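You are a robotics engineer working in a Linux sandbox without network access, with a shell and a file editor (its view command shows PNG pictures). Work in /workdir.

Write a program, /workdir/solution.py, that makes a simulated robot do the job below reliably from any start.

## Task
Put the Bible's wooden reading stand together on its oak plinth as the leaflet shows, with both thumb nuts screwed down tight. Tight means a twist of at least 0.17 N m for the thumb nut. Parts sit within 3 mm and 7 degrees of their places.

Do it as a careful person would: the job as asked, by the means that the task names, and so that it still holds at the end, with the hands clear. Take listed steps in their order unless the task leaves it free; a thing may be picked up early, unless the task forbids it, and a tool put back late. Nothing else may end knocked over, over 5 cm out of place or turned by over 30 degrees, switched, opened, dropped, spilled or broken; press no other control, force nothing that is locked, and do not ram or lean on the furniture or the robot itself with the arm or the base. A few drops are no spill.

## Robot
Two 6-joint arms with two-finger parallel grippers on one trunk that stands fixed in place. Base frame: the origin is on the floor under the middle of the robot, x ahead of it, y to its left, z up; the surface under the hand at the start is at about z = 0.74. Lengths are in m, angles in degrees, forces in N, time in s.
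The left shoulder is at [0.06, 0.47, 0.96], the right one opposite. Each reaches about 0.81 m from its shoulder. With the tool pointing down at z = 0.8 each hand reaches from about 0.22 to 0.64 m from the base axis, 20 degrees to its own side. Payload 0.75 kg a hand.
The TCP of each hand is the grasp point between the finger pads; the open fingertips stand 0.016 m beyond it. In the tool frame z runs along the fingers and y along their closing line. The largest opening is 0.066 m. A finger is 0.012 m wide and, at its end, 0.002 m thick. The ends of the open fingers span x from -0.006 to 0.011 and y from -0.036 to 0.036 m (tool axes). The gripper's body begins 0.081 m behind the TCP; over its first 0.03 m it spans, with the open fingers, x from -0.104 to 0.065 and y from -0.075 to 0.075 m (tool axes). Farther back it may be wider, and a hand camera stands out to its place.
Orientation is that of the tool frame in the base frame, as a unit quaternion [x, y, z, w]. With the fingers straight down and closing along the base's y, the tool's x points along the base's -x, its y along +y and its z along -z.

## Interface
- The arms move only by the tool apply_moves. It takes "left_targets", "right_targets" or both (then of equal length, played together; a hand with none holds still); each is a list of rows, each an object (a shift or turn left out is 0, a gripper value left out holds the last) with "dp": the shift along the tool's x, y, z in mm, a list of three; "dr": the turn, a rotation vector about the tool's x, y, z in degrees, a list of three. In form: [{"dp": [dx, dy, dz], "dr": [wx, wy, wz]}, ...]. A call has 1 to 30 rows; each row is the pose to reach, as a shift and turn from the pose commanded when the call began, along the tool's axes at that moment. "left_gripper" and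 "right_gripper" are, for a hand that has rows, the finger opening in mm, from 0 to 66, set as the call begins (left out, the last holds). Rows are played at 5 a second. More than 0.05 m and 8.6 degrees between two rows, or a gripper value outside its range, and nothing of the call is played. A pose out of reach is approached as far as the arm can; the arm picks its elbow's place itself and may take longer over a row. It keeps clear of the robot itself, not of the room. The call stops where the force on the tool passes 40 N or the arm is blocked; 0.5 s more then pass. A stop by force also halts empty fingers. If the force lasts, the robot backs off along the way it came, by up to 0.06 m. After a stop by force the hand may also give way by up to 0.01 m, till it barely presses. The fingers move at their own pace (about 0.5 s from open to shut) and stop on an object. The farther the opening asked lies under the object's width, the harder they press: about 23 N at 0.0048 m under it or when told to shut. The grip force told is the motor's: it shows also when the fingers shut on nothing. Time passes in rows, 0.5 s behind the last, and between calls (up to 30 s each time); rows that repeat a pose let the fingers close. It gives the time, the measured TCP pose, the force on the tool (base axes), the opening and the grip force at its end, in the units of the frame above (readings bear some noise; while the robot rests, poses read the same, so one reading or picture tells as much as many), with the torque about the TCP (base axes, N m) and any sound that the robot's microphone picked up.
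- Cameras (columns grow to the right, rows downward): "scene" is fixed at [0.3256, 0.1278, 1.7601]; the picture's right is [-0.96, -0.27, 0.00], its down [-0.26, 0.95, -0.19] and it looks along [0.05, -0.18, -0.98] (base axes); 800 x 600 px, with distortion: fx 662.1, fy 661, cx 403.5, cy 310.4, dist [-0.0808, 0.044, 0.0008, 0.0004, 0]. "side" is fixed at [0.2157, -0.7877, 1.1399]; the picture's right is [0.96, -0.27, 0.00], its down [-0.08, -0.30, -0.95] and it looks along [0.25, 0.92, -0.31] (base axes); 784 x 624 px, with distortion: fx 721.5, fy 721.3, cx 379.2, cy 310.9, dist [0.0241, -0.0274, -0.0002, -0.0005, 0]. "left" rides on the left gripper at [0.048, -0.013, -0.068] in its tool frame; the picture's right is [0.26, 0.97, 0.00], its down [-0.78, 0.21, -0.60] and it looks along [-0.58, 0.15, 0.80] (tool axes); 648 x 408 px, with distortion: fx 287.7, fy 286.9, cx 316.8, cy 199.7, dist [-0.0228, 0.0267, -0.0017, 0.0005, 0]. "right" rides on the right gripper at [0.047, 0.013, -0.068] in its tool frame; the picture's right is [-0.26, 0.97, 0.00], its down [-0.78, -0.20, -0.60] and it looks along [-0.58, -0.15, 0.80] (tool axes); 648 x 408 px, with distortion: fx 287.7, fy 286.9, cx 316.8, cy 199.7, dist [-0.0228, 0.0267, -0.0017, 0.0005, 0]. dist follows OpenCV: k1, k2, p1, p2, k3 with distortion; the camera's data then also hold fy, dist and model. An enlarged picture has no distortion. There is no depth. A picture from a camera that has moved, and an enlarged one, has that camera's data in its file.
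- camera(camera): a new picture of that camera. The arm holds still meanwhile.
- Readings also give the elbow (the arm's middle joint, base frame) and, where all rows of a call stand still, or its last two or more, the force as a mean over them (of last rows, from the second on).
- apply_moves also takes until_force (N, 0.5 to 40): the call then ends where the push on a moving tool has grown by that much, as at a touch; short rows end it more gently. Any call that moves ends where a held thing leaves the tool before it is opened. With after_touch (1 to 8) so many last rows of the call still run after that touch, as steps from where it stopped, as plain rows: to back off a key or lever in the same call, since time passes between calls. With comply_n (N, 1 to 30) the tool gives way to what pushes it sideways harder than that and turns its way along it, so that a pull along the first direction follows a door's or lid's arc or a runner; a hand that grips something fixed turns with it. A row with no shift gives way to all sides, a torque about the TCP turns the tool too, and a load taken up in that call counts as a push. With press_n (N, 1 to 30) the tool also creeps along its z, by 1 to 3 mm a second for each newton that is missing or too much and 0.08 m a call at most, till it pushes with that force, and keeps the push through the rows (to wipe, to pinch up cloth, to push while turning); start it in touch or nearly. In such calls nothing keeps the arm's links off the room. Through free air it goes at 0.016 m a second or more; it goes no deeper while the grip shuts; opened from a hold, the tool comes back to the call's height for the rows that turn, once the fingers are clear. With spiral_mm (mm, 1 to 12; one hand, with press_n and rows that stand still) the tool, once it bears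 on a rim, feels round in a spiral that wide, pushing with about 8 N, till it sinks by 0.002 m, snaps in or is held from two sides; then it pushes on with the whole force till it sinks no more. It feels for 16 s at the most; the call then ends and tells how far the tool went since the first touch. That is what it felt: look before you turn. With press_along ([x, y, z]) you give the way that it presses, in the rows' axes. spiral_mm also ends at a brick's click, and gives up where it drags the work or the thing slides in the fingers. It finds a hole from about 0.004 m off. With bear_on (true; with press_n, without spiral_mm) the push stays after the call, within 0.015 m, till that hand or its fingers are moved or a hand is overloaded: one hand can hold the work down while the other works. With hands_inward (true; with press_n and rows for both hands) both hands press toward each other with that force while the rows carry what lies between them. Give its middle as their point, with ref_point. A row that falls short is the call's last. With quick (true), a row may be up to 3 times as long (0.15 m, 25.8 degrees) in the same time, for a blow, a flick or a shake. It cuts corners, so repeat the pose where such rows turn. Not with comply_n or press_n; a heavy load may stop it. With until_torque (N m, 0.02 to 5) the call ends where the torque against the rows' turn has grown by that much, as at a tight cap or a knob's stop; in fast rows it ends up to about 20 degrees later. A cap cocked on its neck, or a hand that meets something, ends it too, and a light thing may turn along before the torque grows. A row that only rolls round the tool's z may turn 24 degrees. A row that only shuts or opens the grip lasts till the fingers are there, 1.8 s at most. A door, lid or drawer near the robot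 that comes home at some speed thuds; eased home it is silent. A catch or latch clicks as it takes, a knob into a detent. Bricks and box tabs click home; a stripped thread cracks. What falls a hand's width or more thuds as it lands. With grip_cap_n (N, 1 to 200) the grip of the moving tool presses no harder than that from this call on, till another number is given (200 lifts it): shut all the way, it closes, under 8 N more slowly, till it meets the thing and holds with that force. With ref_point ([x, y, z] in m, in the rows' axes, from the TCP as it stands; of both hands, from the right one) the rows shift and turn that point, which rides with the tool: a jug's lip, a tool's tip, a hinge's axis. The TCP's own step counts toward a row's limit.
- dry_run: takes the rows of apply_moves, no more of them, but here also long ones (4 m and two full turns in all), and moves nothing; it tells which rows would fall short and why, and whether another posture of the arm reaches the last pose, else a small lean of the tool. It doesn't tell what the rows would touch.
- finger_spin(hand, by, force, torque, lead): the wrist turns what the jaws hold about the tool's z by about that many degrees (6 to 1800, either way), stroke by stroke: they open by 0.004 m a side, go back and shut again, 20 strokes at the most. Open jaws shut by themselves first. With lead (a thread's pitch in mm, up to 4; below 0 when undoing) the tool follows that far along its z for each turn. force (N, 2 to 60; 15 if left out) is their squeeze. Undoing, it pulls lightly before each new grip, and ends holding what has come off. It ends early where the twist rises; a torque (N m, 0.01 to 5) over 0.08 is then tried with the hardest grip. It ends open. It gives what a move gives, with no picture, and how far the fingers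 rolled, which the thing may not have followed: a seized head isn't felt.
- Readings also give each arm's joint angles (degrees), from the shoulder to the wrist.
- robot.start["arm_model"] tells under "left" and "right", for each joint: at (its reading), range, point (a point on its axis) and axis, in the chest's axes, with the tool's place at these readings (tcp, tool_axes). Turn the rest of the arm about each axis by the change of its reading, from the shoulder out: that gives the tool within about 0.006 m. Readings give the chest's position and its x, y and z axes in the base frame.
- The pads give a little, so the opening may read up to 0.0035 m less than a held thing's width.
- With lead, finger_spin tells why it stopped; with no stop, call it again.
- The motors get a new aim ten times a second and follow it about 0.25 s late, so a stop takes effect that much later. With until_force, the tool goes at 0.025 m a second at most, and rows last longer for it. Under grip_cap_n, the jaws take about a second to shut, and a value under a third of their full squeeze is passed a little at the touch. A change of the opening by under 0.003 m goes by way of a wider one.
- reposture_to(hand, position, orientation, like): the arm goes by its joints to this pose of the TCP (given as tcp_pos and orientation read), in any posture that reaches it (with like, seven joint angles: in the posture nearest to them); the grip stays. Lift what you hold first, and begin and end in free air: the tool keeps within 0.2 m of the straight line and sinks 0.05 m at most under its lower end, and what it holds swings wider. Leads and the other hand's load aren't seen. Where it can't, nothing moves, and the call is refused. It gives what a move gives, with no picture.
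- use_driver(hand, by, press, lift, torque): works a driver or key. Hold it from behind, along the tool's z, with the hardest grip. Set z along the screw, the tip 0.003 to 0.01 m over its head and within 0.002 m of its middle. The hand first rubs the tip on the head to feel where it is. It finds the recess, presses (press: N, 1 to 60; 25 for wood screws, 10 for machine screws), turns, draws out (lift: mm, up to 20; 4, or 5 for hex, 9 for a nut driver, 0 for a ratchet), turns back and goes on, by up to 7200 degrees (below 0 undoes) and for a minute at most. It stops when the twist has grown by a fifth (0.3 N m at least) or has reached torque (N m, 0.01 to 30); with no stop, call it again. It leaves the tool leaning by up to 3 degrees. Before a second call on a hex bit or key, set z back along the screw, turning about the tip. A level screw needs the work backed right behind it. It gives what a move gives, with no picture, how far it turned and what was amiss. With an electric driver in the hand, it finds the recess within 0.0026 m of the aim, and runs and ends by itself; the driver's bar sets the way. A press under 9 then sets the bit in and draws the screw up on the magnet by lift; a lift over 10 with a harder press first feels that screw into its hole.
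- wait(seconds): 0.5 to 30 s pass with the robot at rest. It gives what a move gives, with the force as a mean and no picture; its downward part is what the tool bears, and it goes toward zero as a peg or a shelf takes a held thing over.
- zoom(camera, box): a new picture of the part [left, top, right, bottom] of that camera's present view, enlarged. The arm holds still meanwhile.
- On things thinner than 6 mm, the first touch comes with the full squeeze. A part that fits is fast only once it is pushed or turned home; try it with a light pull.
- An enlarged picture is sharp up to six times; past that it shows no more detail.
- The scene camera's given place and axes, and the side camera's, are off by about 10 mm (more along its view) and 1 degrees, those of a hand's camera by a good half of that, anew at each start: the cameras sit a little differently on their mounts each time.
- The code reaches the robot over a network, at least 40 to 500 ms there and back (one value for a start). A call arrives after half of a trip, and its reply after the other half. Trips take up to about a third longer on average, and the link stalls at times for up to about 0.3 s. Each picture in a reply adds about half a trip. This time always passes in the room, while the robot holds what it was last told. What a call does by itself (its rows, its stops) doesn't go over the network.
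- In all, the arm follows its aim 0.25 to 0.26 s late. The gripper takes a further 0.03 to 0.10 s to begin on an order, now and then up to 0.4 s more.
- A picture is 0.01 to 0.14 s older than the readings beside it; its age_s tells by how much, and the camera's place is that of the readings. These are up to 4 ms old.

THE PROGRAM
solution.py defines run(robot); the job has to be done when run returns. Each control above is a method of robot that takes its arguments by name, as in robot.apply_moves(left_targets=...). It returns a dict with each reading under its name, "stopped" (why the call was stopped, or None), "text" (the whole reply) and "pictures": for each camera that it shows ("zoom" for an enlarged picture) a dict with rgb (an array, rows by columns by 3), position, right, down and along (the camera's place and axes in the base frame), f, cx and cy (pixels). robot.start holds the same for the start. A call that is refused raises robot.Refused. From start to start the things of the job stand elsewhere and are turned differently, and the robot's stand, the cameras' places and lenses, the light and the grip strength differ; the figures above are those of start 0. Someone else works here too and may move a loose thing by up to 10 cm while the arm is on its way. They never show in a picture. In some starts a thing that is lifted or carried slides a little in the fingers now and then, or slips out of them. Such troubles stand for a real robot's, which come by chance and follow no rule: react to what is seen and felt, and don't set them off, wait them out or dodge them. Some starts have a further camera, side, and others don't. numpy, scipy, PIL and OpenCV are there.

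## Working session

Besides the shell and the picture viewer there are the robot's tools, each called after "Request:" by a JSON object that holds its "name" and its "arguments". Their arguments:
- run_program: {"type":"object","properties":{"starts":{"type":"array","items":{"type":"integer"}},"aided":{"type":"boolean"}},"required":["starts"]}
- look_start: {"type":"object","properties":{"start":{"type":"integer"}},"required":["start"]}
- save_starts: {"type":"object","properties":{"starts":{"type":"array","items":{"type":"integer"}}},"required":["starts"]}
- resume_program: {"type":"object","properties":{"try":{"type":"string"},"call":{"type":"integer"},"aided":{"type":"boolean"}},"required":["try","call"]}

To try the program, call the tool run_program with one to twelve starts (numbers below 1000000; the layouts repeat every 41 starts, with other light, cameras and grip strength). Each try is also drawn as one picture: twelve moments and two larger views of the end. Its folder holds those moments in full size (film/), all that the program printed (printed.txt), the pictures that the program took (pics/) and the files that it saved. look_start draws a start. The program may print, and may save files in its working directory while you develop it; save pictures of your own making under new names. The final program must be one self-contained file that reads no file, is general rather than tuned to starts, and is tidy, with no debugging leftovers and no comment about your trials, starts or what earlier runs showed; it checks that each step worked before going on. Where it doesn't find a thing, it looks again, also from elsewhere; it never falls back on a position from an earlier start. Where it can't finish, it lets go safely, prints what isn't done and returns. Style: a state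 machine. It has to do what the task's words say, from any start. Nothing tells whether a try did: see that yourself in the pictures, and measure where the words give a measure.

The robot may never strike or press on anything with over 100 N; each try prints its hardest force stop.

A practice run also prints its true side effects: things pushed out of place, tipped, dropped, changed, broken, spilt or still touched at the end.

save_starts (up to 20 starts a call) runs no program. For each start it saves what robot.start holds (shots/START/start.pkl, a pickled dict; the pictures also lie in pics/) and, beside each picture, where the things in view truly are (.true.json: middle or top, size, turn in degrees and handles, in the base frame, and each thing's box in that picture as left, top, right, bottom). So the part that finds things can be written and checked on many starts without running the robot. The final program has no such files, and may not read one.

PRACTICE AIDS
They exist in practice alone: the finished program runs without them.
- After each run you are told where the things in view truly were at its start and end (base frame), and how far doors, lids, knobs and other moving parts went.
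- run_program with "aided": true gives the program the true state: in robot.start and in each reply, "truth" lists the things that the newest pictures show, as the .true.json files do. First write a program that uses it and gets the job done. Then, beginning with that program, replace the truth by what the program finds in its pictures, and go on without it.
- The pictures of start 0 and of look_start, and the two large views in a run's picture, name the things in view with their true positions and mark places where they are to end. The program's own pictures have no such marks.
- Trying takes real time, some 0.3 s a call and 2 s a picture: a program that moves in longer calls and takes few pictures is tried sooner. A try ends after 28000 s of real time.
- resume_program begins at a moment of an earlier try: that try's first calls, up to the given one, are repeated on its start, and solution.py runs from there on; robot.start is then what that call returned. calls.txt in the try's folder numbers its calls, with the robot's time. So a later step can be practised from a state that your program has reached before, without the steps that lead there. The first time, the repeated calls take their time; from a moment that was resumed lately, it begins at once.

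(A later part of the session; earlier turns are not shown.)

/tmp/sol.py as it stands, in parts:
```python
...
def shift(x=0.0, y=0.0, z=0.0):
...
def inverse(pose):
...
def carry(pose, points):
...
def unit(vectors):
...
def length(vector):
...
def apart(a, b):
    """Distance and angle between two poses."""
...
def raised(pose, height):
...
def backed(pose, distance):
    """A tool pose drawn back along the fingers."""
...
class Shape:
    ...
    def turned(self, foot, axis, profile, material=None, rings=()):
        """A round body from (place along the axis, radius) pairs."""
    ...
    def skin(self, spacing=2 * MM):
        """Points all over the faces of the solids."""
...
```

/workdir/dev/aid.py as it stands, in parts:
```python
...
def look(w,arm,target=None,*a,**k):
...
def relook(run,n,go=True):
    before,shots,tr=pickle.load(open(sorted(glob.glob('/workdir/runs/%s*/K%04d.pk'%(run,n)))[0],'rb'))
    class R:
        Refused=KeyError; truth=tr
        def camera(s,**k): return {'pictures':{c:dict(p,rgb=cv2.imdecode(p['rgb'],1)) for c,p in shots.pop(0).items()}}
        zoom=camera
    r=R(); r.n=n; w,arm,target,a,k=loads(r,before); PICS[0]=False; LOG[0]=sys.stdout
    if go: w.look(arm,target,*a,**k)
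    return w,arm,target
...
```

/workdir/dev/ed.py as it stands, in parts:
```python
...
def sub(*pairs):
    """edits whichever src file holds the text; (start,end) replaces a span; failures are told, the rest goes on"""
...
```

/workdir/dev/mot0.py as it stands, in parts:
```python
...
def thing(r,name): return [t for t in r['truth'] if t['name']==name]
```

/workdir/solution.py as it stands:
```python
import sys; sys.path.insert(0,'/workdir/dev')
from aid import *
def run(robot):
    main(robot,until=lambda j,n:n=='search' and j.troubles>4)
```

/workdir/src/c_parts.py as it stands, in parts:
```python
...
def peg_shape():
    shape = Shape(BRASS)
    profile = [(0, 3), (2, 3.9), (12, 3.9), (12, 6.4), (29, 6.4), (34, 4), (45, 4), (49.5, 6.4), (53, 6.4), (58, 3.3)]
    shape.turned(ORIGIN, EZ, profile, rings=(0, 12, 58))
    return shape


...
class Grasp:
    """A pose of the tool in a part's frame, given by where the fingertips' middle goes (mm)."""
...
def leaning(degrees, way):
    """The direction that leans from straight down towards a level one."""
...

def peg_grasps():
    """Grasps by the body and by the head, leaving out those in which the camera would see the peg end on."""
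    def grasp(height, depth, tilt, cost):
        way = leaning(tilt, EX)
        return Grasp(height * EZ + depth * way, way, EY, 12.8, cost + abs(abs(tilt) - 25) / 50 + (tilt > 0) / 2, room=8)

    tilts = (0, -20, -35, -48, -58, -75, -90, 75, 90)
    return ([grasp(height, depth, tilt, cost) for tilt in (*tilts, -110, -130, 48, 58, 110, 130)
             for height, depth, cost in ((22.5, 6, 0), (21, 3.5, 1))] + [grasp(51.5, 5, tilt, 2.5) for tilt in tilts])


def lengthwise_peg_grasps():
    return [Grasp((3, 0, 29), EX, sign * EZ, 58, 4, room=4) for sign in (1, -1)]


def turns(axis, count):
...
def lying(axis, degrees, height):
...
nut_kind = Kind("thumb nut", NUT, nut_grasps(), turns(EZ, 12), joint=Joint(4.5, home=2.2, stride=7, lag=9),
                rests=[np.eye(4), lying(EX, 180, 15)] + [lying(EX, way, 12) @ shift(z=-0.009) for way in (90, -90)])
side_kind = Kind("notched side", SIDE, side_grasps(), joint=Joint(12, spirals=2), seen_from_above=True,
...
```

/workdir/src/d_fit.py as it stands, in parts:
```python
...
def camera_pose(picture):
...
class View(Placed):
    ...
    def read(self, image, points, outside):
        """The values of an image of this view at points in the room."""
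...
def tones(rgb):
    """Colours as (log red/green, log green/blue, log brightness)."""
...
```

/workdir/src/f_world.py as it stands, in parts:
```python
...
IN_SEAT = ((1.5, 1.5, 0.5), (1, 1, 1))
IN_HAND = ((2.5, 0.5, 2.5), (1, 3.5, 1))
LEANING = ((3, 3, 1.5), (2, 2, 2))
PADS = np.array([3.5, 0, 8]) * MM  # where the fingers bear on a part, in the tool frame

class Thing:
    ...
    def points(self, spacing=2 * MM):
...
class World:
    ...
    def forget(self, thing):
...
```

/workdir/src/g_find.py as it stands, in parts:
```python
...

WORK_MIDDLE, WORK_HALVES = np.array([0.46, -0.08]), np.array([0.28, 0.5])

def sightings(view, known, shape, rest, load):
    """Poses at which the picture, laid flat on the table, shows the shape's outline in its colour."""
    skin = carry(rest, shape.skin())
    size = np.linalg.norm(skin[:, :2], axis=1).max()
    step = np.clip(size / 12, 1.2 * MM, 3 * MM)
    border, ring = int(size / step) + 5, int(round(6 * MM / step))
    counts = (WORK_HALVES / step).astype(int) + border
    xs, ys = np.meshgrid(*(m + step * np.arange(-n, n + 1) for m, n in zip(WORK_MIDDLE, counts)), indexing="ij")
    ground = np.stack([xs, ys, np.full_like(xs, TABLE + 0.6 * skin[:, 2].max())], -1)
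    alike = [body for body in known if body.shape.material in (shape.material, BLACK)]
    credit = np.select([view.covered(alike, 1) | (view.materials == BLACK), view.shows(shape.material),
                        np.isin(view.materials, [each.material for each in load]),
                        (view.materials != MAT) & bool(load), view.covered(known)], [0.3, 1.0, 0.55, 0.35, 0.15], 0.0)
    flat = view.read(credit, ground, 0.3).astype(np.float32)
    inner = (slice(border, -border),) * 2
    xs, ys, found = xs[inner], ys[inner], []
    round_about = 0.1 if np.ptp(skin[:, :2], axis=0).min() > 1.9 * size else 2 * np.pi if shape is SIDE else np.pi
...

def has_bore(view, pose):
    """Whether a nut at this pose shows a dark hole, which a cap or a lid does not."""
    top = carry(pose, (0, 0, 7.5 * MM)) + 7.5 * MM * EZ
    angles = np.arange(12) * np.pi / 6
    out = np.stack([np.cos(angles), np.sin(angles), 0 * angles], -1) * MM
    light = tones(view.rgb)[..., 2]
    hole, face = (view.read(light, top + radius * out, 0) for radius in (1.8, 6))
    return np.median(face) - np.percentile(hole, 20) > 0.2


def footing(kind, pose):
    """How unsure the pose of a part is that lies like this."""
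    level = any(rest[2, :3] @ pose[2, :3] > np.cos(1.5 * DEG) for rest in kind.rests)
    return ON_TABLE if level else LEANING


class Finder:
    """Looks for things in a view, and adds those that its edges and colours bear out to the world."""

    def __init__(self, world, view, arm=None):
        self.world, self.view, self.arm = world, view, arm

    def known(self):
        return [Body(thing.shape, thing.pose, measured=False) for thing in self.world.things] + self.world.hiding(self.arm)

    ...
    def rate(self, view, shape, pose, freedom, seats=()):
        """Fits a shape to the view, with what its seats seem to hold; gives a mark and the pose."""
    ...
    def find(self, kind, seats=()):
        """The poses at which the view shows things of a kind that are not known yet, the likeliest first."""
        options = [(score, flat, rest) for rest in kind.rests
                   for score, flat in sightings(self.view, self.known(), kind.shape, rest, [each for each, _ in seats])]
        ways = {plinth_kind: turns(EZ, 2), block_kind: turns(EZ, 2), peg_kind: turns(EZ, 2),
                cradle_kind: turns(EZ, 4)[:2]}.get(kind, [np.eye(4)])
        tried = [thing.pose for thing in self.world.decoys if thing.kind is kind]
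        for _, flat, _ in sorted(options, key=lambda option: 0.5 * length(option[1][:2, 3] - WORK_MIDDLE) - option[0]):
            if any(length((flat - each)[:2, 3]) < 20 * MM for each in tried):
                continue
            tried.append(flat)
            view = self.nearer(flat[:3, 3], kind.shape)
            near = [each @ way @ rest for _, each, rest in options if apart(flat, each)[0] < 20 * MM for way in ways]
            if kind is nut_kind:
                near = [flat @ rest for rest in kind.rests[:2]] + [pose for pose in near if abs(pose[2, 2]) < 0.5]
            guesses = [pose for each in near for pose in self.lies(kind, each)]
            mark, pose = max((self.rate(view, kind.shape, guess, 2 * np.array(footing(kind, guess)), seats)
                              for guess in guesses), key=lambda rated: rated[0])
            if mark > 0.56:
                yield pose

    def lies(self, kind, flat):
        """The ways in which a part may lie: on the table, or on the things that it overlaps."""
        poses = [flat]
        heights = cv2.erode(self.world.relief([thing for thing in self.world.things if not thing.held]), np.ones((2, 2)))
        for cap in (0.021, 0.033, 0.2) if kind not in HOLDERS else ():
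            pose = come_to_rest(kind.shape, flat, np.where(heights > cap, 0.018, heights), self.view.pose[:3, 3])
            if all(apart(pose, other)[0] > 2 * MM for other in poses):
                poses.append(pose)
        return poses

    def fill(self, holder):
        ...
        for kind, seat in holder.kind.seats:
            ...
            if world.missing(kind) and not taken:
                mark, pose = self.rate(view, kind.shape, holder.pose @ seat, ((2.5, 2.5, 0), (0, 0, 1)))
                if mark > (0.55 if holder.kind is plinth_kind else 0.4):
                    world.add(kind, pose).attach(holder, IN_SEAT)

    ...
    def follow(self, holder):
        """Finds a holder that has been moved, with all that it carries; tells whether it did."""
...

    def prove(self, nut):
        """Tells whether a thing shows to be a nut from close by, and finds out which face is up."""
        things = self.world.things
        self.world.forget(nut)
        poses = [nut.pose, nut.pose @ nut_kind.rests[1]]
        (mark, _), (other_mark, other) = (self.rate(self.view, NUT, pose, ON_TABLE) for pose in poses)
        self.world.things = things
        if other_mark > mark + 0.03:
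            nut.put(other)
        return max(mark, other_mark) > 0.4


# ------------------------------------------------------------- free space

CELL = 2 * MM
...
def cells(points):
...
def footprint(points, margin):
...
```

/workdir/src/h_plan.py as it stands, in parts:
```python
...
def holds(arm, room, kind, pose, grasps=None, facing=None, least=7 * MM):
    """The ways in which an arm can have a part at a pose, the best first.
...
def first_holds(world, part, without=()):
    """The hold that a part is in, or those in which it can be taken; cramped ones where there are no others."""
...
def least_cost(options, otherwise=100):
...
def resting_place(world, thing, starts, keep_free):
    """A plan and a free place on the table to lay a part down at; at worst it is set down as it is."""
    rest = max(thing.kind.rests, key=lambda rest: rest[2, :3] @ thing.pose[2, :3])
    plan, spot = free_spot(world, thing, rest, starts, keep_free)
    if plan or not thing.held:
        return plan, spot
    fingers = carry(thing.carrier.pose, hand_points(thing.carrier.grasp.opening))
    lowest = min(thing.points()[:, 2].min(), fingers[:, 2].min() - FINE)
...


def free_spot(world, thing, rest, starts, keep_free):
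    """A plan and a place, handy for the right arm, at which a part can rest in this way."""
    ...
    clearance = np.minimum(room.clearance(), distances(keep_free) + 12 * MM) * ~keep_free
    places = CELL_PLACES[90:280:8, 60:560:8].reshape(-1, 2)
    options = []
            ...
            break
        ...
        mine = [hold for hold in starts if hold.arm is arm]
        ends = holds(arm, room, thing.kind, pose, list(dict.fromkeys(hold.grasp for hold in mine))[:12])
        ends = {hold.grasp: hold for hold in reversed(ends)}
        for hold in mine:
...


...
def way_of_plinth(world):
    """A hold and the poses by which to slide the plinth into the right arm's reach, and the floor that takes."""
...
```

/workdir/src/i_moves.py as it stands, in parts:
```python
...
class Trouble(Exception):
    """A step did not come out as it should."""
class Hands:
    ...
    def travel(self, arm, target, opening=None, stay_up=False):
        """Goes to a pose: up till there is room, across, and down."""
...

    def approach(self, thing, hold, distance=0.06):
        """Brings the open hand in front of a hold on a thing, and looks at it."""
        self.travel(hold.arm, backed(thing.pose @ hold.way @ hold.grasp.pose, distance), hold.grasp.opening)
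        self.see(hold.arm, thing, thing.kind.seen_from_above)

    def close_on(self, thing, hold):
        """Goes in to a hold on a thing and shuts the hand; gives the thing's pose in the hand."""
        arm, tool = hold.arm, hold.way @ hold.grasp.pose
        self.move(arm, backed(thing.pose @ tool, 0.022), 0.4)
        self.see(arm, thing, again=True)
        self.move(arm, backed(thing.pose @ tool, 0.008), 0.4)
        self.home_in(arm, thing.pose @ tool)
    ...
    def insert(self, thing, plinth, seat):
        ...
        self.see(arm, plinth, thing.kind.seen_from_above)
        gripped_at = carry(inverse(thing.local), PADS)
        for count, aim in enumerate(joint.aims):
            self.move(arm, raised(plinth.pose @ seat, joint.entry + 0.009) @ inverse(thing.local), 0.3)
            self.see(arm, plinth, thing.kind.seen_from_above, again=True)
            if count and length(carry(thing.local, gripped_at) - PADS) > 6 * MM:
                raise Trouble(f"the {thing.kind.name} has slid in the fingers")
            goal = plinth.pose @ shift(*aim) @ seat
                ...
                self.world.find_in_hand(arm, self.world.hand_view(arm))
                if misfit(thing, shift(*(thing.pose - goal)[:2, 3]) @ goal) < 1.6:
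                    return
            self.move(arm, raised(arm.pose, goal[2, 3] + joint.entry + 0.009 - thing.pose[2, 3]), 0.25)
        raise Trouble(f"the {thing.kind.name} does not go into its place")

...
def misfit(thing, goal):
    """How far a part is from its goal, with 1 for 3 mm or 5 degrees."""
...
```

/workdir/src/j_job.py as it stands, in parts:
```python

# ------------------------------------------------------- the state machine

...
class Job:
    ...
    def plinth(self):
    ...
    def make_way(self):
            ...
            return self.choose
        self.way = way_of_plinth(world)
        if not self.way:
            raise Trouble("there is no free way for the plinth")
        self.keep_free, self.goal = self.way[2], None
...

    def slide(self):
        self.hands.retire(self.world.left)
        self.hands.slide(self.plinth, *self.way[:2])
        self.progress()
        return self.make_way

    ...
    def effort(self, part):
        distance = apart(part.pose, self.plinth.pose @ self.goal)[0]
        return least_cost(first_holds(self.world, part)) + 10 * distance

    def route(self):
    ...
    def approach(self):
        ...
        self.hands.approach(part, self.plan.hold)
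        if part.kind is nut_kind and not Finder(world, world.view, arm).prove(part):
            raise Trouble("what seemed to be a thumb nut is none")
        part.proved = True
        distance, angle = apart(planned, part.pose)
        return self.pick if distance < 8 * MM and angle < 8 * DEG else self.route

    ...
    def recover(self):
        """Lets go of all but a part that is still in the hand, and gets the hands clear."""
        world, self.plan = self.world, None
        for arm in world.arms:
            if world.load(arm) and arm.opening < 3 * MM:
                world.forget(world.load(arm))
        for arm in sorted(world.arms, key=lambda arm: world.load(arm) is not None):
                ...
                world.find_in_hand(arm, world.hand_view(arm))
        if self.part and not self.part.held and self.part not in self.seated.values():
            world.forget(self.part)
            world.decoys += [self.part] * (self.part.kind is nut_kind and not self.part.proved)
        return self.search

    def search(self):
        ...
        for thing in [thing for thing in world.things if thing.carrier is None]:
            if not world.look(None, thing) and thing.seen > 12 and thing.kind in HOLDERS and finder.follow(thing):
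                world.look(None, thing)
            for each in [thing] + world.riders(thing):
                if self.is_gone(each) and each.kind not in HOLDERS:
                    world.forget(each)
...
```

```bash
cd /workdir/dev; cat t17.py | head -30; python3 - <<'E'
s=open('/workdir/dev/aid.py').read()
s=s.replace("""    if go: w.look(arm,target,*a,**k)""","""    if arm and not hasattr(arm,'told_mount'): arm.told_mount=inverse(arm.read)@camera_pose(shots[0][arm.name])
    if go: w.look(arm,target,*a,**k)""")
open('/workdir/dev/aid.py','w').write(s)
E
./py t19.py
```

```text
from aid import *
import aid,glob
out=[]
_m=World.match
def match(w,arm,views,*a):
    r=_m(w,arm,views,*a); w.last=r[1]; return r
World.match=match
for run in sys.argv[2:]:
  for f in sorted(glob.glob('/workdir/runs/%s*/K*.pk'%run)):
    n=int(f[-7:-3]); r=f.split('/')[-2]
    try: w,arm,target=relook(r,n,False)
    except Exception as e: continue
    before,shots,tr=pickle.load(open(f,'rb'))
    for a in w.arms: a.__dict__.setdefault('told_mount',nominal_mount(a.side))
    class R:
        Refused=KeyError; truth=tr
        def camera(s,**k): return {'pictures':{c:dict(p,rgb=cv2.imdecode(p['rgb'],1)) for c,p in shots.pop(0).items()}}
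        zoom=camera
    rb=R(); rb.n=n; w,arm,target,a,k=loads(rb,before)
    for x in w.arms: x.__dict__.setdefault('told_mount',nominal_mount(x.side))
    try: aid._look(w,arm,target,*a,**k)
    except Exception as e: continue
    for t,b in w.last.items():
        if t.seen>6:
            x,d=true_of(w,t)
            out.append(dict(run=r,n=n,kind=AB[t.kind],target=t is target,held=t.held,mine=t.carrier is arm,seen=t.seen,support=t.support,colour=t.colour,axes=getattr(b,'axes',None),d=d,views=len(w.sights),arm=bool(arm),R=t.pose[:3,:3]))
pickle.dump(out,open(sys.argv[1],'wb'))
035_start11 (673, -131.21)  | 25 0.66 [ 0.5  0.1 -1. ] | 35 0.67 [ 0.5 -1.3  3.1] | 35 0.70 [ 0.5 -1.2  2.2] | 27 0.74 [ 0.5 -1.3  2.9]
035_start11 (722, 125.04)  | 53 0.85 [-0.8 -1.3  1. ] | 54 0.85 [-0.8 -1.5  1. ] | 53 0.85 [-1.  -1.6  1. ] | 53 0.85 [-1.  -1.6  1. ]
035_start4 (645, -145.17)  |  8 0.85 [ 0.9  0.  -3.3] | 17 0.84 [0.4 0.3 1.6] | 17 0.91 [0.4 0.3 2.1] | 11 0.96 [0.2 0.3 2.2]
035_start4 (691, -144.78)  |  8 0.96 [-1.1  0.8 -3. ] | 17 0.88 [-0.7  0.6  1.5] | 17 0.93 [-0.6  0.5  2.4] | 11 0.94 [-0.5  0.5  2.3]
035_start5 (651, -132.53)  | 23 0.62 [ 0.1 -0.7  2. ] | 38 0.65 [ 0.2 -0.9  2.5] | 34 0.71 [ 0.2 -0.9  2.3] | 25 0.73 [ 0.2 -0.9  2.5]
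035_start5 (703, -145.01)  |  6 1.00 [-1.3  1.2 -6.3] | 14 0.81 [-0.5  1.5  1.3] | 14 0.91 [-0.6  0.9  2.1] | 11 0.89 [ 0.  -0.   2.8]
035_start5 (714, -143.99)  |  6 1.00 [ 1.3 -0.3 -7. ] | 11 0.84 [1.1 0.9 0.4] | 11 0.97 [0.9 0.9 1.1] |  5 0.84 [ 0.9 -0.8 -7.5]
036_start32 (585, -179.1)  | 58 0.09 [-0.5 -2.9 -0.1] | 64 0.08 [-0.5 -2.9 -0. ] | 63 0.09 [-0.5 -2.8 -0.1] | 55 0.09 [-0.5 -2.9 -0. ]
036_start32 (700, -159.87)  | 12 0.66 [-0.4 -0.7 -4.9] | 20 0.64 [-0.8 -1.3 -0.3] | 20 0.71 [-0.9 -1.4  0.1] | 13 0.70 [-0.9 -1.4  0.7]
037_start14 (805, -144.46)  |  8 0.80 [ 0.3 -0.5 -6.2] | 16 0.74 [-0.1 -0.1  0.8] | 15 0.78 [-0.1 -0.2  1.4] | 10 0.85 [-0.2 -0.   1.3]
037_start14 (817, -141.63)  | 11 0.58 [ 1.8 -2.1 -5.6] | 17 0.65 [ 1.4 -1.4  0.4] | 18 0.65 [ 1.4 -1.4  1. ] | 12 0.67 [ 1.4 -1.3  0.9]
037_start14 (891, -160.47)  |  8 0.71 [ 1.3  0.7 -4.2] | 18 0.75 [0.9 0.2 0.9] | 16 0.80 [0.9 0.  1.7] | 10 0.84 [0.8 0.  2.2]
037_start14 (939, -139.59)  | 12 0.93 [ 0.4  1.1 -4.8] | 22 0.82 [0.4 0.1 0.6] | 22 0.86 [ 0.4 -0.2  1.5] | 16 0.86 [ 0.5 -0.   1. ]
037_start41 (546, 149.78)  | 108 0.13 [1.1 0.8 0.1] | 111 0.14 [1.1 0.8 0.1] | 111 0.14 [1.1 0.8 0.1] | 105 0.15 [1.1 0.8 0.1]
037_start41 (629, -132.64)  | 18 0.73 [ 0.9 -1.8  3.9] | 31 0.81 [ 0.8 -1.5  2.3] | 29 0.82 [ 0.9 -1.5  2.3] | 21 0.93 [ 0.8 -1.5  2.2]
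037_start42 (579, -133.12)  | 25 0.69 [ 0.1  0.4 -0.3] | 38 0.69 [-0.  -0.2  2.5] | 38 0.70 [0.1 0.1 1.1] | 27 0.80 [ 0.  -0.2  2.6]
037_start42 (694, -132.92)  | 24 0.66 [ 0.7 -0.1 -0.4] | 38 0.70 [ 0.7 -0.9  2.6] | 36 0.72 [ 0.8 -0.6  1.4] | 27 0.80 [ 0.8 -0.9  2.5]
037_start47 (566, -179.99)  |  5 0.04 [0.8 1.7 4. ] |  5 0.06 [0.8 1.7 3.8] |  5 0.06 [0.8 1.7 3.8] |  5 0.06 [0.8 1.7 3.8]
037_start47 (743, -131.47)  | 25 0.72 [ 1.9  1.1 -3.2] | 37 0.59 [ 1.5  1.3 -2.2] | 33 0.57 [0.1 1.6 2.3] | 27 0.59 [0.2 1.5 2. ]
037_start49 (707, -132.71)  | 20 0.68 [-0.2  0.8 -1.2] | 34 0.73 [-0.2  0.1  2. ] | 33 0.72 [-0.3  0.1  2.1] | 24 0.84 [-0.3  0.2  1.9]
037_start49 (720, -119.12)  | 46 0.65 [-0.5 -0.2  0.6] | 52 0.64 [-0.5 -0.4  0.9] | 50 0.69 [-0.7 -1.1  2. ] | 39 0.66 [-0.8 -1.4  2.7]
037_start49 (781, -133.28)  | 19 0.75 [1.4 0.  3. ] | 34 0.75 [1.3 0.3 2.6] | 33 0.73 [1.4 0.2 2.9] | 24 0.85 [1.3 0.2 2.5]
037_start49 (901, -132.21)  | 21 0.61 [ 0.9 -0.4 -3. ] | 34 0.48 [ 0.4 -0.4 -1.6] | 31 0.57 [-0.7 -0.3  1.9] | 24 0.59 [-0.6 -0.3  2. ]
```

```bash
cd /workdir/dev; cat ed.py; cat > /tmp/e.py <<'E'
from ed import sub
sub('''    profile = [(0, 3), (2, 3.9), (12, 3.9), (12, 6.4), (29, 6.4), (34, 4), (45, 4), (49.5, 6.4), (53, 6.4), (58, 3.3)]
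    shape.turned(ORIGIN, EZ, profile, rings=(0, 12, 58))''',
'''    profile = [(0, 3), (2, 3.9), (12, 3.9), (12, 6.5), (29, 6.5), (34, 4), (45, 4), (49.5, 6.5), (53, 6.5), (58, 3.1)]
    shape.turned(ORIGIN, EZ, profile, rings=(0, 12, 29, 53, 58))''',
('def peg_grasps():','def lengthwise_peg_grasps'),
'''def peg_grasps():
    """Grasps by the body and by the head. Leaning 30 degrees back, the camera sees the peg end on."""
    def grasp(height, depth, tilt, cost):
        way = leaning(tilt, EX)
        cost += abs(tilt) / 70 + 1.5 * max(0, 1 - abs(tilt + 30) / 30)
        return Grasp(height * EZ + depth * way, way, EY, 12.8, cost, room=8)

    tilts = (0, 20, 35, 48, 58, 75, 90, -20, -35, -48, -58, -75, -90)
    return ([grasp(height, depth, tilt, cost) for tilt in (*tilts, 53, -42, 110, 130, -110, -130)
             for height, depth, cost in ((22.5, 6, 0), (21, 3.5, 1))]
            + [grasp(height, depth, tilt, cost) for tilt in tilts for height, depth, cost in ((51.5, 5, 2.5), (52, 3, 4))])


''',
'''rests=[np.eye(4), lying(EX, 180, 15)] + [lying(EX, way, 12) @ shift(z=-0.009) for way in (90, -90)])''',
'''rests=[lying(EX, tilt, height) @ shift(z=-7.5 * MM)
                       for tilt, height in ((0, 7.5), (180, 7.5), (45, 10.8), (90, 12.2))])''',
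'''WORK_MIDDLE, WORK_HALVES = np.array([0.46, -0.08]), np.array([0.28, 0.5])''',
'''WORK_MIDDLE, WORK_BOUNDS = np.array([0.46, -0.08]), ((0.18, 0.74), (-0.7, 0.42))''',
'''    counts = (WORK_HALVES / step).astype(int) + border
    xs, ys = np.meshgrid(*(m + step * np.arange(-n, n + 1) for m, n in zip(WORK_MIDDLE, counts)), indexing="ij")
''','''    xs, ys = np.meshgrid(*(np.arange(low - border * step, high + border * step, step) for low, high in WORK_BOUNDS),
                         indexing="ij")
''',
('def has_bore(view, pose):','class Finder:'),
'''def has_bore(view, pose):
    """Whether a nut at this pose shows a dark hole, which a cap or a lid does not; from the side none does."""
    facing = unit(carry(inverse(pose), view.pose[:3, 3]))[2]
    angles = np.arange(12) * np.pi / 6
    out = np.stack([np.cos(angles), np.sin(angles), 0 * angles], -1)
    light = tones(view.rgb)[..., 2]
    hole, face = (view.read(light, carry(pose, (15 * (facing > 0) * EZ + radius * out) * MM), 0) for radius in (1.8, 6))
    return abs(facing) < 0.3 or np.median(face) - np.percentile(hole, 20) > 0.2


def footing(kind, pose):
    """How unsure (mm, degrees) the pose of a part is that lies like this."""
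    yaw = max(1.5, 6 * MM / np.ptp(kind.shape.skin(), axis=0).max() / DEG)
    level = any(rest[2, :3] @ pose[2, :3] > np.cos(1.5 * DEG) for rest in kind.rests)
    return ((3, 3, 0), (0, 0, yaw)) if level else ((3, 3, 1.5), (2, 2, yaw))


def nut_poses(flat):
    """The ways in which a nut may lie at a place."""
    level, tipped = nut_kind.rests[:2], nut_kind.rests[2:]
    return [flat @ rest for rest in level] + [flat @ way @ rest for rest in tipped for way in turns(EZ, 8)]


''',
'''LEANING = ((3, 3, 1.5), (2, 2, 2))
''','',
'''        options = [(score, flat, rest) for rest in kind.rests
''','''        options = [(score, flat, rest) for rest in (kind.rests[::3] if kind is nut_kind else kind.rests)
''',
('''            if kind is nut_kind:
                near = [flat @ rest''','''    def lies(self'''),
'''            guesses = [pose for each in (nut_poses(flat) if kind is nut_kind else near) for pose in self.lies(kind, each)]
            mark, pose = self.likeliest(view, kind, guesses, seats)
            if mark > 0.56:
                yield pose

    def likeliest(self, view, kind, guesses, seats=()):
        """The best mark and pose that come of these guesses; of two that are alike, the earlier."""
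        best = 0.0, None
        for guess in guesses:
            rated = self.rate(view, kind.shape, guess, 2 * np.array(footing(kind, guess)), seats)
            best = rated if rated[0] > best[0] + 0.01 else best
        return best

''',
('    def prove(self, nut):','# ---------'),
'''    def prove(self, nut):
        """Tells whether a thing shows to be a nut from close by, and finds out how it lies."""
        things = self.world.things
        self.world.forget(nut)
        foot = carry(nut.pose, 7.5 * MM * EZ)[:2], nut.points()[:, 2].min()
        mark, pose = self.likeliest(self.view, nut_kind, [nut.pose] + nut_poses(shift(*foot[0], max(foot[1], TABLE))))
        self.world.things = things
        if mark > 0.45:
            nut.put(pose)
            nut.freedom = footing(nut_kind, pose)
        return mark > 0.45


''',
'''                mark, pose = self.rate(view, kind.shape, holder.pose @ seat, ((2.5, 2.5, 0), (0, 0, 1)))
                if mark > (0.55 if holder.kind is plinth_kind else 0.4):
''','''                freedom, least = (ASKEW, 0.55) if holder.kind is plinth_kind else (((2.5, 2.5, 0), (0, 0, 1)), 0.4)
                mark, pose = self.rate(view, kind.shape, holder.pose @ seat, freedom)
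                if mark > least:
''',
'''IN_HAND = ''','''ASKEW = ((2.5, 2.5, 1.5), (3, 3, 1.5))
IN_HAND = ''',
# planning
'''    rest = max(thing.kind.rests, key=lambda rest: rest[2, :3] @ thing.pose[2, :3])
    plan, spot = free_spot(world, thing, rest, starts, keep_free)
    if plan or not thing.held:
        return plan, spot
''','''    nearest = max(thing.kind.rests, key=lambda rest: rest[2, :3] @ thing.pose[2, :3])
    for rest in [nut_kind.rests[0]] * (thing.kind is nut_kind) + [nearest]:
        plan, spot = free_spot(world, thing, rest, starts, keep_free)
        if plan:
            return plan, spot
    if not thing.held:
        return None, None
''',
'''CELL_PLACES[90:280:8, 60:560:8]''','''CELL_PLACES[90:280:8, 140:560:8]''',
'''        ends = holds(arm, room, thing.kind, pose, list(dict.fromkeys(hold.grasp for hold in mine))[:12])
''','''        ends = holds(arm, room, thing.kind, raised(pose, 2 * MM), list(dict.fromkeys(hold.grasp for hold in mine))[:24])
''',
# moves
'''    def approach(self, thing, hold, distance=0.06):
        """Brings the open hand in front of a hold on a thing, and looks at it."""
        self.travel(hold.arm, backed(thing.pose @ hold.way @ hold.grasp.pose, distance), hold.grasp.opening)
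        self.see(hold.arm, thing, thing.kind.seen_from_above)
''','''    def approach(self, thing, hold, distance=0.06):
        """Brings the open hand in front of a hold on a thing, and looks at it."""
        world, arm = self.world, hold.arm
        self.travel(arm, backed(thing.pose @ hold.way @ hold.grasp.pose, distance), hold.grasp.opening)
        if thing.kind is nut_kind and not thing.held:
            world.look(arm, thing)
            thing.proved = Finder(world, world.view, arm).prove(thing)
            if not thing.proved:
                raise Trouble("no thumb nut is where one seemed to be")
        self.see(arm, thing, thing.kind.seen_from_above)
''',
'''        if part.kind is nut_kind and not Finder(world, world.view, arm).prove(part):
            raise Trouble("what seemed to be a thumb nut is none")
        part.proved = True
''','',
'''        gripped_at = carry(inverse(thing.local), PADS)
''','''        first = thing.local
''',
'''            if count and length(carry(thing.local, gripped_at) - PADS) > 6 * MM:
''','''            slid, turned = apart(shift(*PADS), thing.local @ inverse(first) @ shift(*PADS))
            if count and (slid > 6 * MM or turned > 8 * DEG):
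''',
'''                if misfit(thing, shift(*(thing.pose - goal)[:2, 3]) @ goal) < 1.6:
                    return
''','''                rise = (thing.points(8 * MM) - carry(goal, thing.shape.skin(8 * MM)))[:, 2].max()
                if rise < joint.home + 3 * MM and misfit(thing, shift(*(thing.pose - goal)[:2, 3]) @ goal) < 1.6:
                    return
''',
# job
'''        self.way = way_of_plinth(world)
        if not self.way:
''','''        self.way = self.way or way_of_plinth(world)
        if not self.way:
''',
'''        self.hands.slide(self.plinth, *self.way[:2])
''','''        way, self.way = self.way, None
        self.hands.slide(self.plinth, *way[:2])
''',
'''        distance = apart(part.pose, self.plinth.pose @ self.goal)[0]
        return least_cost(first_holds(self.world, part)) + 10 * distance
''','''        """What ranks the parts for a step: one that lies on the plinth comes first."""
        beside = not footprint(self.plinth.points(), CELL)[cells(part.points())].any()
        distance = apart(part.pose, self.plinth.pose @ self.goal)[0]
        return beside, least_cost(first_holds(self.world, part)) + 10 * distance
''',
'''        if self.part and not self.part.held and self.part not in self.seated.values():
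            world.forget(self.part)
            world.decoys += [self.part] * (self.part.kind is nut_kind and not self.part.proved)
''','''        part = self.part
        if part and not (part.held or part in self.seated.values() or (part.carrier and askew)):
            world.forget(part)
            world.decoys += [part] * (part.kind is nut_kind and not part.proved)
''',
'''        world, self.plan = self.world, None
        for arm in world.arms:
''','''        world, self.plan = self.world, None
        askew = self.part and self.part.shown
        for arm in world.arms:
''',
'''            if not world.look(None, thing) and thing.seen > 12 and thing.kind in HOLDERS and finder.follow(thing):
                world.look(None, thing)
''','''            if not world.look(None, thing) and thing.seen > 12 and thing.kind in HOLDERS and finder.follow(thing):
                self.way = None
                world.look(None, thing)
''')
E
./py /tmp/e.py; sed -n '/def recover/,/return self.search/p' ../src/j_job.py
```

```text
import glob
def sub(*pairs):
    """edits whichever src file holds the text; (start,end) replaces a span; failures are told, the rest goes on"""
    if len(pairs)%2: pairs=pairs[1:]
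    for a,b in zip(pairs[::2],pairs[1::2]):
        key=a[0] if isinstance(a,tuple) else a
        F={f:open(f).read() for f in glob.glob('/workdir/src/[a-z]_*.py')}
        n=sum(s.count(key) for s in F.values())
        if n!=1: print('EDIT FAILED',n,repr(key[:90])); continue
        f,s=next((f,s) for f,s in F.items() if key in s)
        if isinstance(a,tuple):
            i=s.index(key); j=s.find(a[1],i+1) if a[1] else len(s)
            if j<0: print('EDIT FAILED no end',repr(a[1])); continue
            s=s[:i]+b+s[j:]
        else: s=s.replace(a,b)
        open(f,'w').write(s)
    def recover(self):
        """Lets go of all but a part that is still in the hand, and gets the hands clear."""
        world, self.plan = self.world, None
        askew = self.part and self.part.shown
        for arm in world.arms:
            if world.load(arm) and arm.opening < 3 * MM:
                world.forget(world.load(arm))
        for arm in sorted(world.arms, key=lambda arm: world.load(arm) is not None):
            if arm.grasp and not world.load(arm):
                self.hands.let_go(arm)
            self.hands.retire(arm)
            if world.load(arm):
                world.find_in_hand(arm, world.hand_view(arm))
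        part = self.part
        if part and not (part.held or part in self.seated.values() or (part.carrier and askew)):
            world.forget(part)
            world.decoys += [part] * (part.kind is nut_kind and not part.proved)
        return self.search
```

```bash
cd /workdir; wc -l src/*; cat dev/build.sh dev/go.sh dev/py; ls dev
```

```text
   106 src/a_geom.py
   116 src/b_shape.py
   290 src/c_parts.py
   331 src/d_fit.py
   213 src/e_arm.py
   248 src/f_world.py
   246 src/g_find.py
   287 src/h_plan.py
   263 src/i_moves.py
   322 src/j_job.py
  2422 total
#!/bin/bash
cat /workdir/src/[a-z]_*.py > /workdir/solution.py; python3 -m py_compile /workdir/solution.py && wc -l /workdir/solution.py
#!/bin/bash
# usage: go.sh "main args"
cat > /workdir/solution.py <<F
import sys; sys.path.insert(0,'/workdir/dev')
from aid import *
def run(robot):
    main(robot,$1)
F
#!/bin/bash
PYTHONPATH=/workdir/dev:$PYTHONPATH exec python3 "$@"
__pycache__
aid.py
aid_old.py
batch.py
build.sh
ck.py
ed.py
exp1.py
exp10.py
exp2.py
exp3.py
exp4.py
exp5.py
exp6.py
exp7.py
exp8.py
exp9.py
fallback_033.py
go.sh
kin0.py
lay.py
lg.sh
lib.py
m.py
mot0.py
pfit.py
plot.py
py
rep.py
rl.py
shapes.py
sum.sh
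t1.py
t10.py
t11.py
t12.py
t13.py
t14.py
t15.py
t16.py
t17.py
t18.py
t19.py
t2.py
t3.py
t4.py
t5.py
t6.py
t7.py
t8.py
t9.py
```

```bash
cd /workdir; cat src/j_job*
```

```text
# ------------------------------------------------------- the state machine

TRIES = 7
# Where the hands look from (side, x, y): always at the start, and also when something is missing.
LOOKOUTS = [(1, 0.36, 0.2), (1, 0.36, 0.52), (-1, 0.36, -0.15), (-1, 0.3, -0.42)]
MORE_LOOKOUTS = [(-1, 0.23, -0.12), (1, 0.23, 0.15), (1, 0.47, 0.2), (-1, 0.47, -0.2), (-1, 0.23, -0.35)]
ON_STUD = ((0.5, 0.5, 3), (1, 1, 0))
LET_GO = ((1.3, 1.3, 1.3), (1.5, 1.5, 1.5))
SEATED = ((0.6, 0.6, 0.6), (0.6, 0.6, 0.4))


class Job:
    """Each state is a method that does one thing and gives the next state."""

    def __init__(self, robot):
        self.world = World(robot)
        self.hands = Hands(self.world)
        self.seated = {}
        self.step = self.part = self.goal = self.plan = self.spot = self.way = None
        self.keep_free = np.zeros(MAP_SIZE, bool)
        self.troubles = self.picks = self.unblockings = self.inspections = 0
        self.reason = None

    def run(self, state):
        while state:
            try:
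                state = state()
            except (Trouble, self.world.robot.Refused) as trouble:
                print("Trouble:", trouble)
                self.troubles, self.reason = self.troubles + 1, trouble
                state = [*[self.recover] * TRIES, self.give_up, self.withdraw, self.report][self.troubles]

    @property
    def plinth(self):
        if self.world.missing(plinth_kind):
            raise Trouble("the plinth is not to be found")
        return self.world.all(plinth_kind)[0]

    def wake(self):
        for arm in self.world.arms:
            arm.follow([arm.joints_for(raised(arm.pose, max(0, 1.03 - arm.pose[2, 3]))), arm.joints_for(arm.rest)])
        return self.survey

    def survey(self):
        world = self.world
        Finder(world, world.scene_view()).take_stock()
        anchors = world.all(plinth_kind) + world.all(block_kind)
        if anchors:
            world.calibrate_scene(anchors)
        views = [(world.scene, world.hiding())] + [self.look_out(*place) for place in LOOKOUTS]
        views += [self.look_out(*place) for place in MORE_LOOKOUTS if any(map(world.missing, NEEDED))]
        for view, hiding in views:
            world.clutter.carve(view, world.things, hiding)
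        return self.make_way

    def look_out(self, side, x, y):
        return self.look_from(self.world.left if side > 0 else self.world.right, frame(DOWN, (x, y, 1.0)))

    def look_from(self, arm, tool):
        """Looks for what is missing with a hand's camera; gives the view and what hid things in it."""
        world = self.world
        self.hands.retire(world.other(arm))
        self.hands.travel(arm, tool)
        if arm.mat is None and not world.calibrate(arm):
            print(f"The {arm.name} camera's place on its mount is taken as built.")
        for radius in (70, 24):
            world.look(arm, radius=radius)
        Finder(world, world.view, arm).take_stock()
        return world.view, world.hiding(arm)

    def make_way(self):
        """Plans the plinth's way into reach, and has the loose parts that lie on it moved aside."""
        world = self.world
        if stretch(world.right, self.plinth.pose) < 0.555:
            self.keep_free = footprint(self.plinth.points(), 0.03)
            return self.choose
        self.way = self.way or way_of_plinth(world)
        if not self.way:
            raise Trouble("there is no free way for the plinth")
        self.keep_free, self.goal = self.way[2], None
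        in_way = [thing for thing in world.things if thing.kind not in HOLDERS and (
            thing.held or (thing.carrier is None and self.keep_free[cells(thing.points())].any()))]
        self.part = max(in_way, default=None, key=lambda thing: (
            thing.held, len(first_holds(world, thing)) > 0, thing.pose[0, 3]))
        return self.route if self.part else self.slide

    def slide(self):
        self.hands.retire(self.world.left)
        way, self.way = self.way, None
        self.hands.slide(self.plinth, *way[:2])
        self.progress()
        return self.make_way

    def choose(self):
        """Takes the leaflet's next step and the part for it."""
        self.step = next((k for k in range(len(STEPS)) if k not in self.seated), None)
        if self.step is None:
            return self.inspect
        kind, seat = STEPS[self.step]
        parts = [thing for thing in self.world.all(kind) if thing not in self.seated.values()]
        there = next((thing for thing in parts if not thing.held and min(
            misfit(thing, self.plinth.pose @ place) for each, place in plinth_kind.seats
            if each is kind and apart(place, seat)[0] < 0.01) < 1.3), None)
        held = next((thing for thing in self.world.things if thing.held), None)
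        if held and (there or held.kind is not kind or self.troubles == 3):
            self.part, self.goal = held, None
        elif not parts:
            self.world.decoys.clear()
            raise Trouble(f"the {kind.name} is not to be found")
        elif there:
            self.part = there
            there.attach(self.plinth, ON_STUD if kind is nut_kind else SEATED)
            return self.screw if kind is nut_kind else self.check
        else:
            self.goal = raised(seat, NUT_TRAVEL) if kind is nut_kind else seat
            self.part = held or min(parts, key=self.effort)
        return self.route

    def effort(self, part):
        """What ranks the parts for a step: one that lies on the plinth comes first."""
        beside = not footprint(self.plinth.points(), CELL)[cells(part.points())].any()
        distance = apart(part.pose, self.plinth.pose @ self.goal)[0]
        return beside, least_cost(first_holds(self.world, part)) + 10 * distance

    def route(self):
        """Decides what is next for the part: into a hand, into the other, onto the table or into its seat."""
        world, part = self.world, self.part
        starts = first_holds(world, part)
        if not starts:
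            return self.unblock
        plan = spot = None
        if self.goal is not None:
            upright = part.kind is ledge_kind or (part.kind is nut_kind and part.pose[2, 2] > 0.3)
            plan = Router(world, part, self.plinth.pose @ self.goal).plan(starts, 0 if upright else 2)
        if not plan and part.held and self.plan and self.plan.hold.grasp is part.carrier.grasp:
            plan, spot = self.plan, self.spot
        if not plan:
            plan, spot = resting_place(world, part, starts, self.keep_free)
        if not plan and not part.held:
            return self.unblock
        if not plan:
            raise Trouble(f"there is no way on for the {part.kind.name}")
        self.plan, self.spot = plan, spot
        if not part.held:
            return self.approach
        return self.hand_over if self.plan.taker else self.insert if self.spot is None else self.lay_down

    def unblock(self):
        """Has a loose part that bars the way to this one laid aside, or sizes up what else stands round it."""
        world, part = self.world, self.part
        around = footprint(part.points(), 0.04)
        loose = [thing for thing in world.things if thing.kind in (ledge_kind, nut_kind, rail_kind) and thing is not part
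                 and thing not in self.seated.values() and around[cells(thing.points())].any()]
        loose.sort(key=lambda thing: least_cost(first_holds(world, part, [thing])))
        freed = next((thing for thing in loose if first_holds(world, thing)
                      and least_cost(first_holds(world, part, [thing])) < least_cost(first_holds(world, part))), None)
        self.unblockings += 1
        if freed and self.unblockings <= 3:
            self.part, self.goal, self.keep_free = freed, None, self.keep_free | around
        elif not part.sized_up:
            part.sized_up = True
            self.look_round(part.pose[:3, 3])
        else:
            raise Trouble(f"no hand can get at the {part.kind.name}")
        return self.route

    def look_round(self, point):
        """Looks at a point from each side within reach, which shows how low the things round it are."""
        for arm in self.world.arms:
            for yaw in np.array([-90, -45, 0, 45, 90, 180]) * DEG:
                tool = flat_pose(*point[:2], 0.99, yaw) @ frame(DOWN, (-0.14, 0, 0))
                if strain(arm, tool) < 1:
                    view, hiding = self.look_from(arm, tool)
                    self.world.clutter.carve(view, self.world.things, hiding)

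    def approach(self):
        world, part, arm = self.world, self.part, self.plan.hold.arm
        planned = part.pose
        self.hands.retire(world.other(arm))
        self.hands.approach(part, self.plan.hold)
        distance, angle = apart(planned, part.pose)
        return self.pick if distance < 8 * MM and angle < 8 * DEG else self.route

    def pick(self):
        self.picks += 1
        if self.picks > 3 * TRIES:
            raise Trouble(f"the {self.part.kind.name} gets no nearer to its place")
        self.hands.pick(self.part, self.plan.hold)
        return self.route

    def hand_over(self):
        self.hands.hand_over(self.part, self.plan.pose, self.plan.taker)
        return self.route

    def lay_down(self):
        self.hands.lay_down(self.part, self.spot @ self.plan.pose)
        return self.make_way

    def insert(self):
        part, arm = self.part, self.part.carrier
        self.hands.insert(part, self.plinth, self.goal @ self.plan.pose)
        part.attach(self.plinth, ON_STUD if part.kind is nut_kind else LET_GO)
        part.local = self.goal @ self.plan.pose
        if part.kind is nut_kind:
            self.hands.ease(arm)
            arm.grip(0.036)
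            arm.grasp = None
            return self.screw
        self.hands.let_go(arm)
        self.hands.see(arm, part, above=True)
        return self.check

    def screw(self):
        world, nut = self.world, self.part
        tool = frame(DOWN, nut.pose[:3, 3] + nut_kind.grasps[0].pose[:3, 3])
        arm = min(world.arms, key=lambda arm: length(arm.shoulder - tool[:3, 3]))
        if length(arm.pose[:3, 3] - tool[:3, 3]) > 0.01 or arm.pose[2, 2] > -np.cos(5 * DEG):
            self.hands.retire(world.other(arm))
            self.hands.travel(arm, raised(tool, 0.03), 0.04)
            self.hands.see(arm, nut)
            self.hands.move(arm, frame(DOWN, nut.pose[:3, 3] + nut_kind.grasps[0].pose[:3, 3]), 0.3)
        twist = self.hands.screw(arm, nut, STEPS[self.step][1])
        self.hands.see(arm, nut)
        if twist < TIGHT:
            raise Trouble(f"the thumb nut takes a twist of only {twist:.2f} N m")
        print(f"The thumb nut is tight at {twist:.2f} N m.")
        return self.check

    def check(self):
        part, seat = self.part, STEPS[self.step][1]
        if misfit(part, self.plinth.pose @ seat) > 1.3:
            raise Trouble(f"the {part.kind.name} does not sit in its place")
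        part.freedom, self.seated[self.step] = SEATED, part
        self.progress()
        return self.choose

    def progress(self):
        self.troubles = self.picks = self.unblockings = 0

    def inspect(self):
        """Takes the hands away and looks at the whole stand from above."""
        for arm in self.world.arms:
            self.hands.retire(arm)
        self.world.scene_view()
        self.world.look(None, self.plinth)
        gone = next(filter(self.is_gone, self.seated.values()), None)
        if gone and self.inspections < 3:
            self.inspections += 1
            raise Trouble(f"the {gone.kind.name} has left its place")
        self.seated = {k: part for k, part in self.seated.items() if not self.is_gone(part)}
        return self.report

    def is_gone(self, part):
        """Whether the last look has shown that a part is not where it was."""
        if part not in self.seated.values():
            return part.seen > 12 and not part.shown
        screwed = part.kind in (ledge_kind, nut_kind) and 1 in self.seated
        return not screwed and part.seen > 12 and (part.support < 0.33 or part.colour < 0.25)

    def recover(self):
        """Lets go of all but a part that is still in the hand, and gets the hands clear."""
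        world, self.plan = self.world, None
        askew = self.part and self.part.shown
        for arm in world.arms:
            if world.load(arm) and arm.opening < 3 * MM:
                world.forget(world.load(arm))
        for arm in sorted(world.arms, key=lambda arm: world.load(arm) is not None):
            if arm.grasp and not world.load(arm):
                self.hands.let_go(arm)
            self.hands.retire(arm)
            if world.load(arm):
                world.find_in_hand(arm, world.hand_view(arm))
        part = self.part
        if part and not (part.held or part in self.seated.values() or (part.carrier and askew)):
            world.forget(part)
            world.decoys += [part] * (part.kind is nut_kind and not part.proved)
        return self.search

    def search(self):
        """Checks the place of each thing from above, and finds those that are gone, if need be by the hands' cameras."""
        world = self.world
        finder = Finder(world, world.scene_view())
        for thing in [thing for thing in world.things if thing.carrier is None]:
            if not world.look(None, thing) and thing.seen > 12 and thing.kind in HOLDERS and finder.follow(thing):
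                self.way = None
                world.look(None, thing)
            for each in [thing] + world.riders(thing):
                if self.is_gone(each) and each.kind not in HOLDERS:
                    world.forget(each)
        finder.take_stock()
        for side, x, y in LOOKOUTS + MORE_LOOKOUTS:
            if any(map(world.missing, NEEDED)) and not world.load(world.left if side > 0 else world.right):
                self.look_out(side, x, y)
        self.seated = {k: part for k, part in self.seated.items() if part in world.things}
        return self.make_way

    def give_up(self):
        """Lays down what is still held, and takes the hands away."""
        self.recover()
        for arm in self.world.arms:
            part = self.world.load(arm)
            if part:
                plan, spot = resting_place(self.world, part, first_holds(self.world, part), np.zeros(MAP_SIZE, bool))
                if plan:
                    self.hands.lay_down(part, spot @ plan.pose)
        return self.withdraw

    def withdraw(self):
        for arm in self.world.arms:
            self.hands.retire(arm)
        return self.report

    def report(self):
        undone = [STEPS[k][0].name for k in range(len(STEPS)) if k not in self.seated]
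        print(f"Not done: {', '.join(undone)} ({self.reason})." if undone else "The reading stand is together.")


def run(robot):
    job = Job(robot)
    job.run(job.wake)
```

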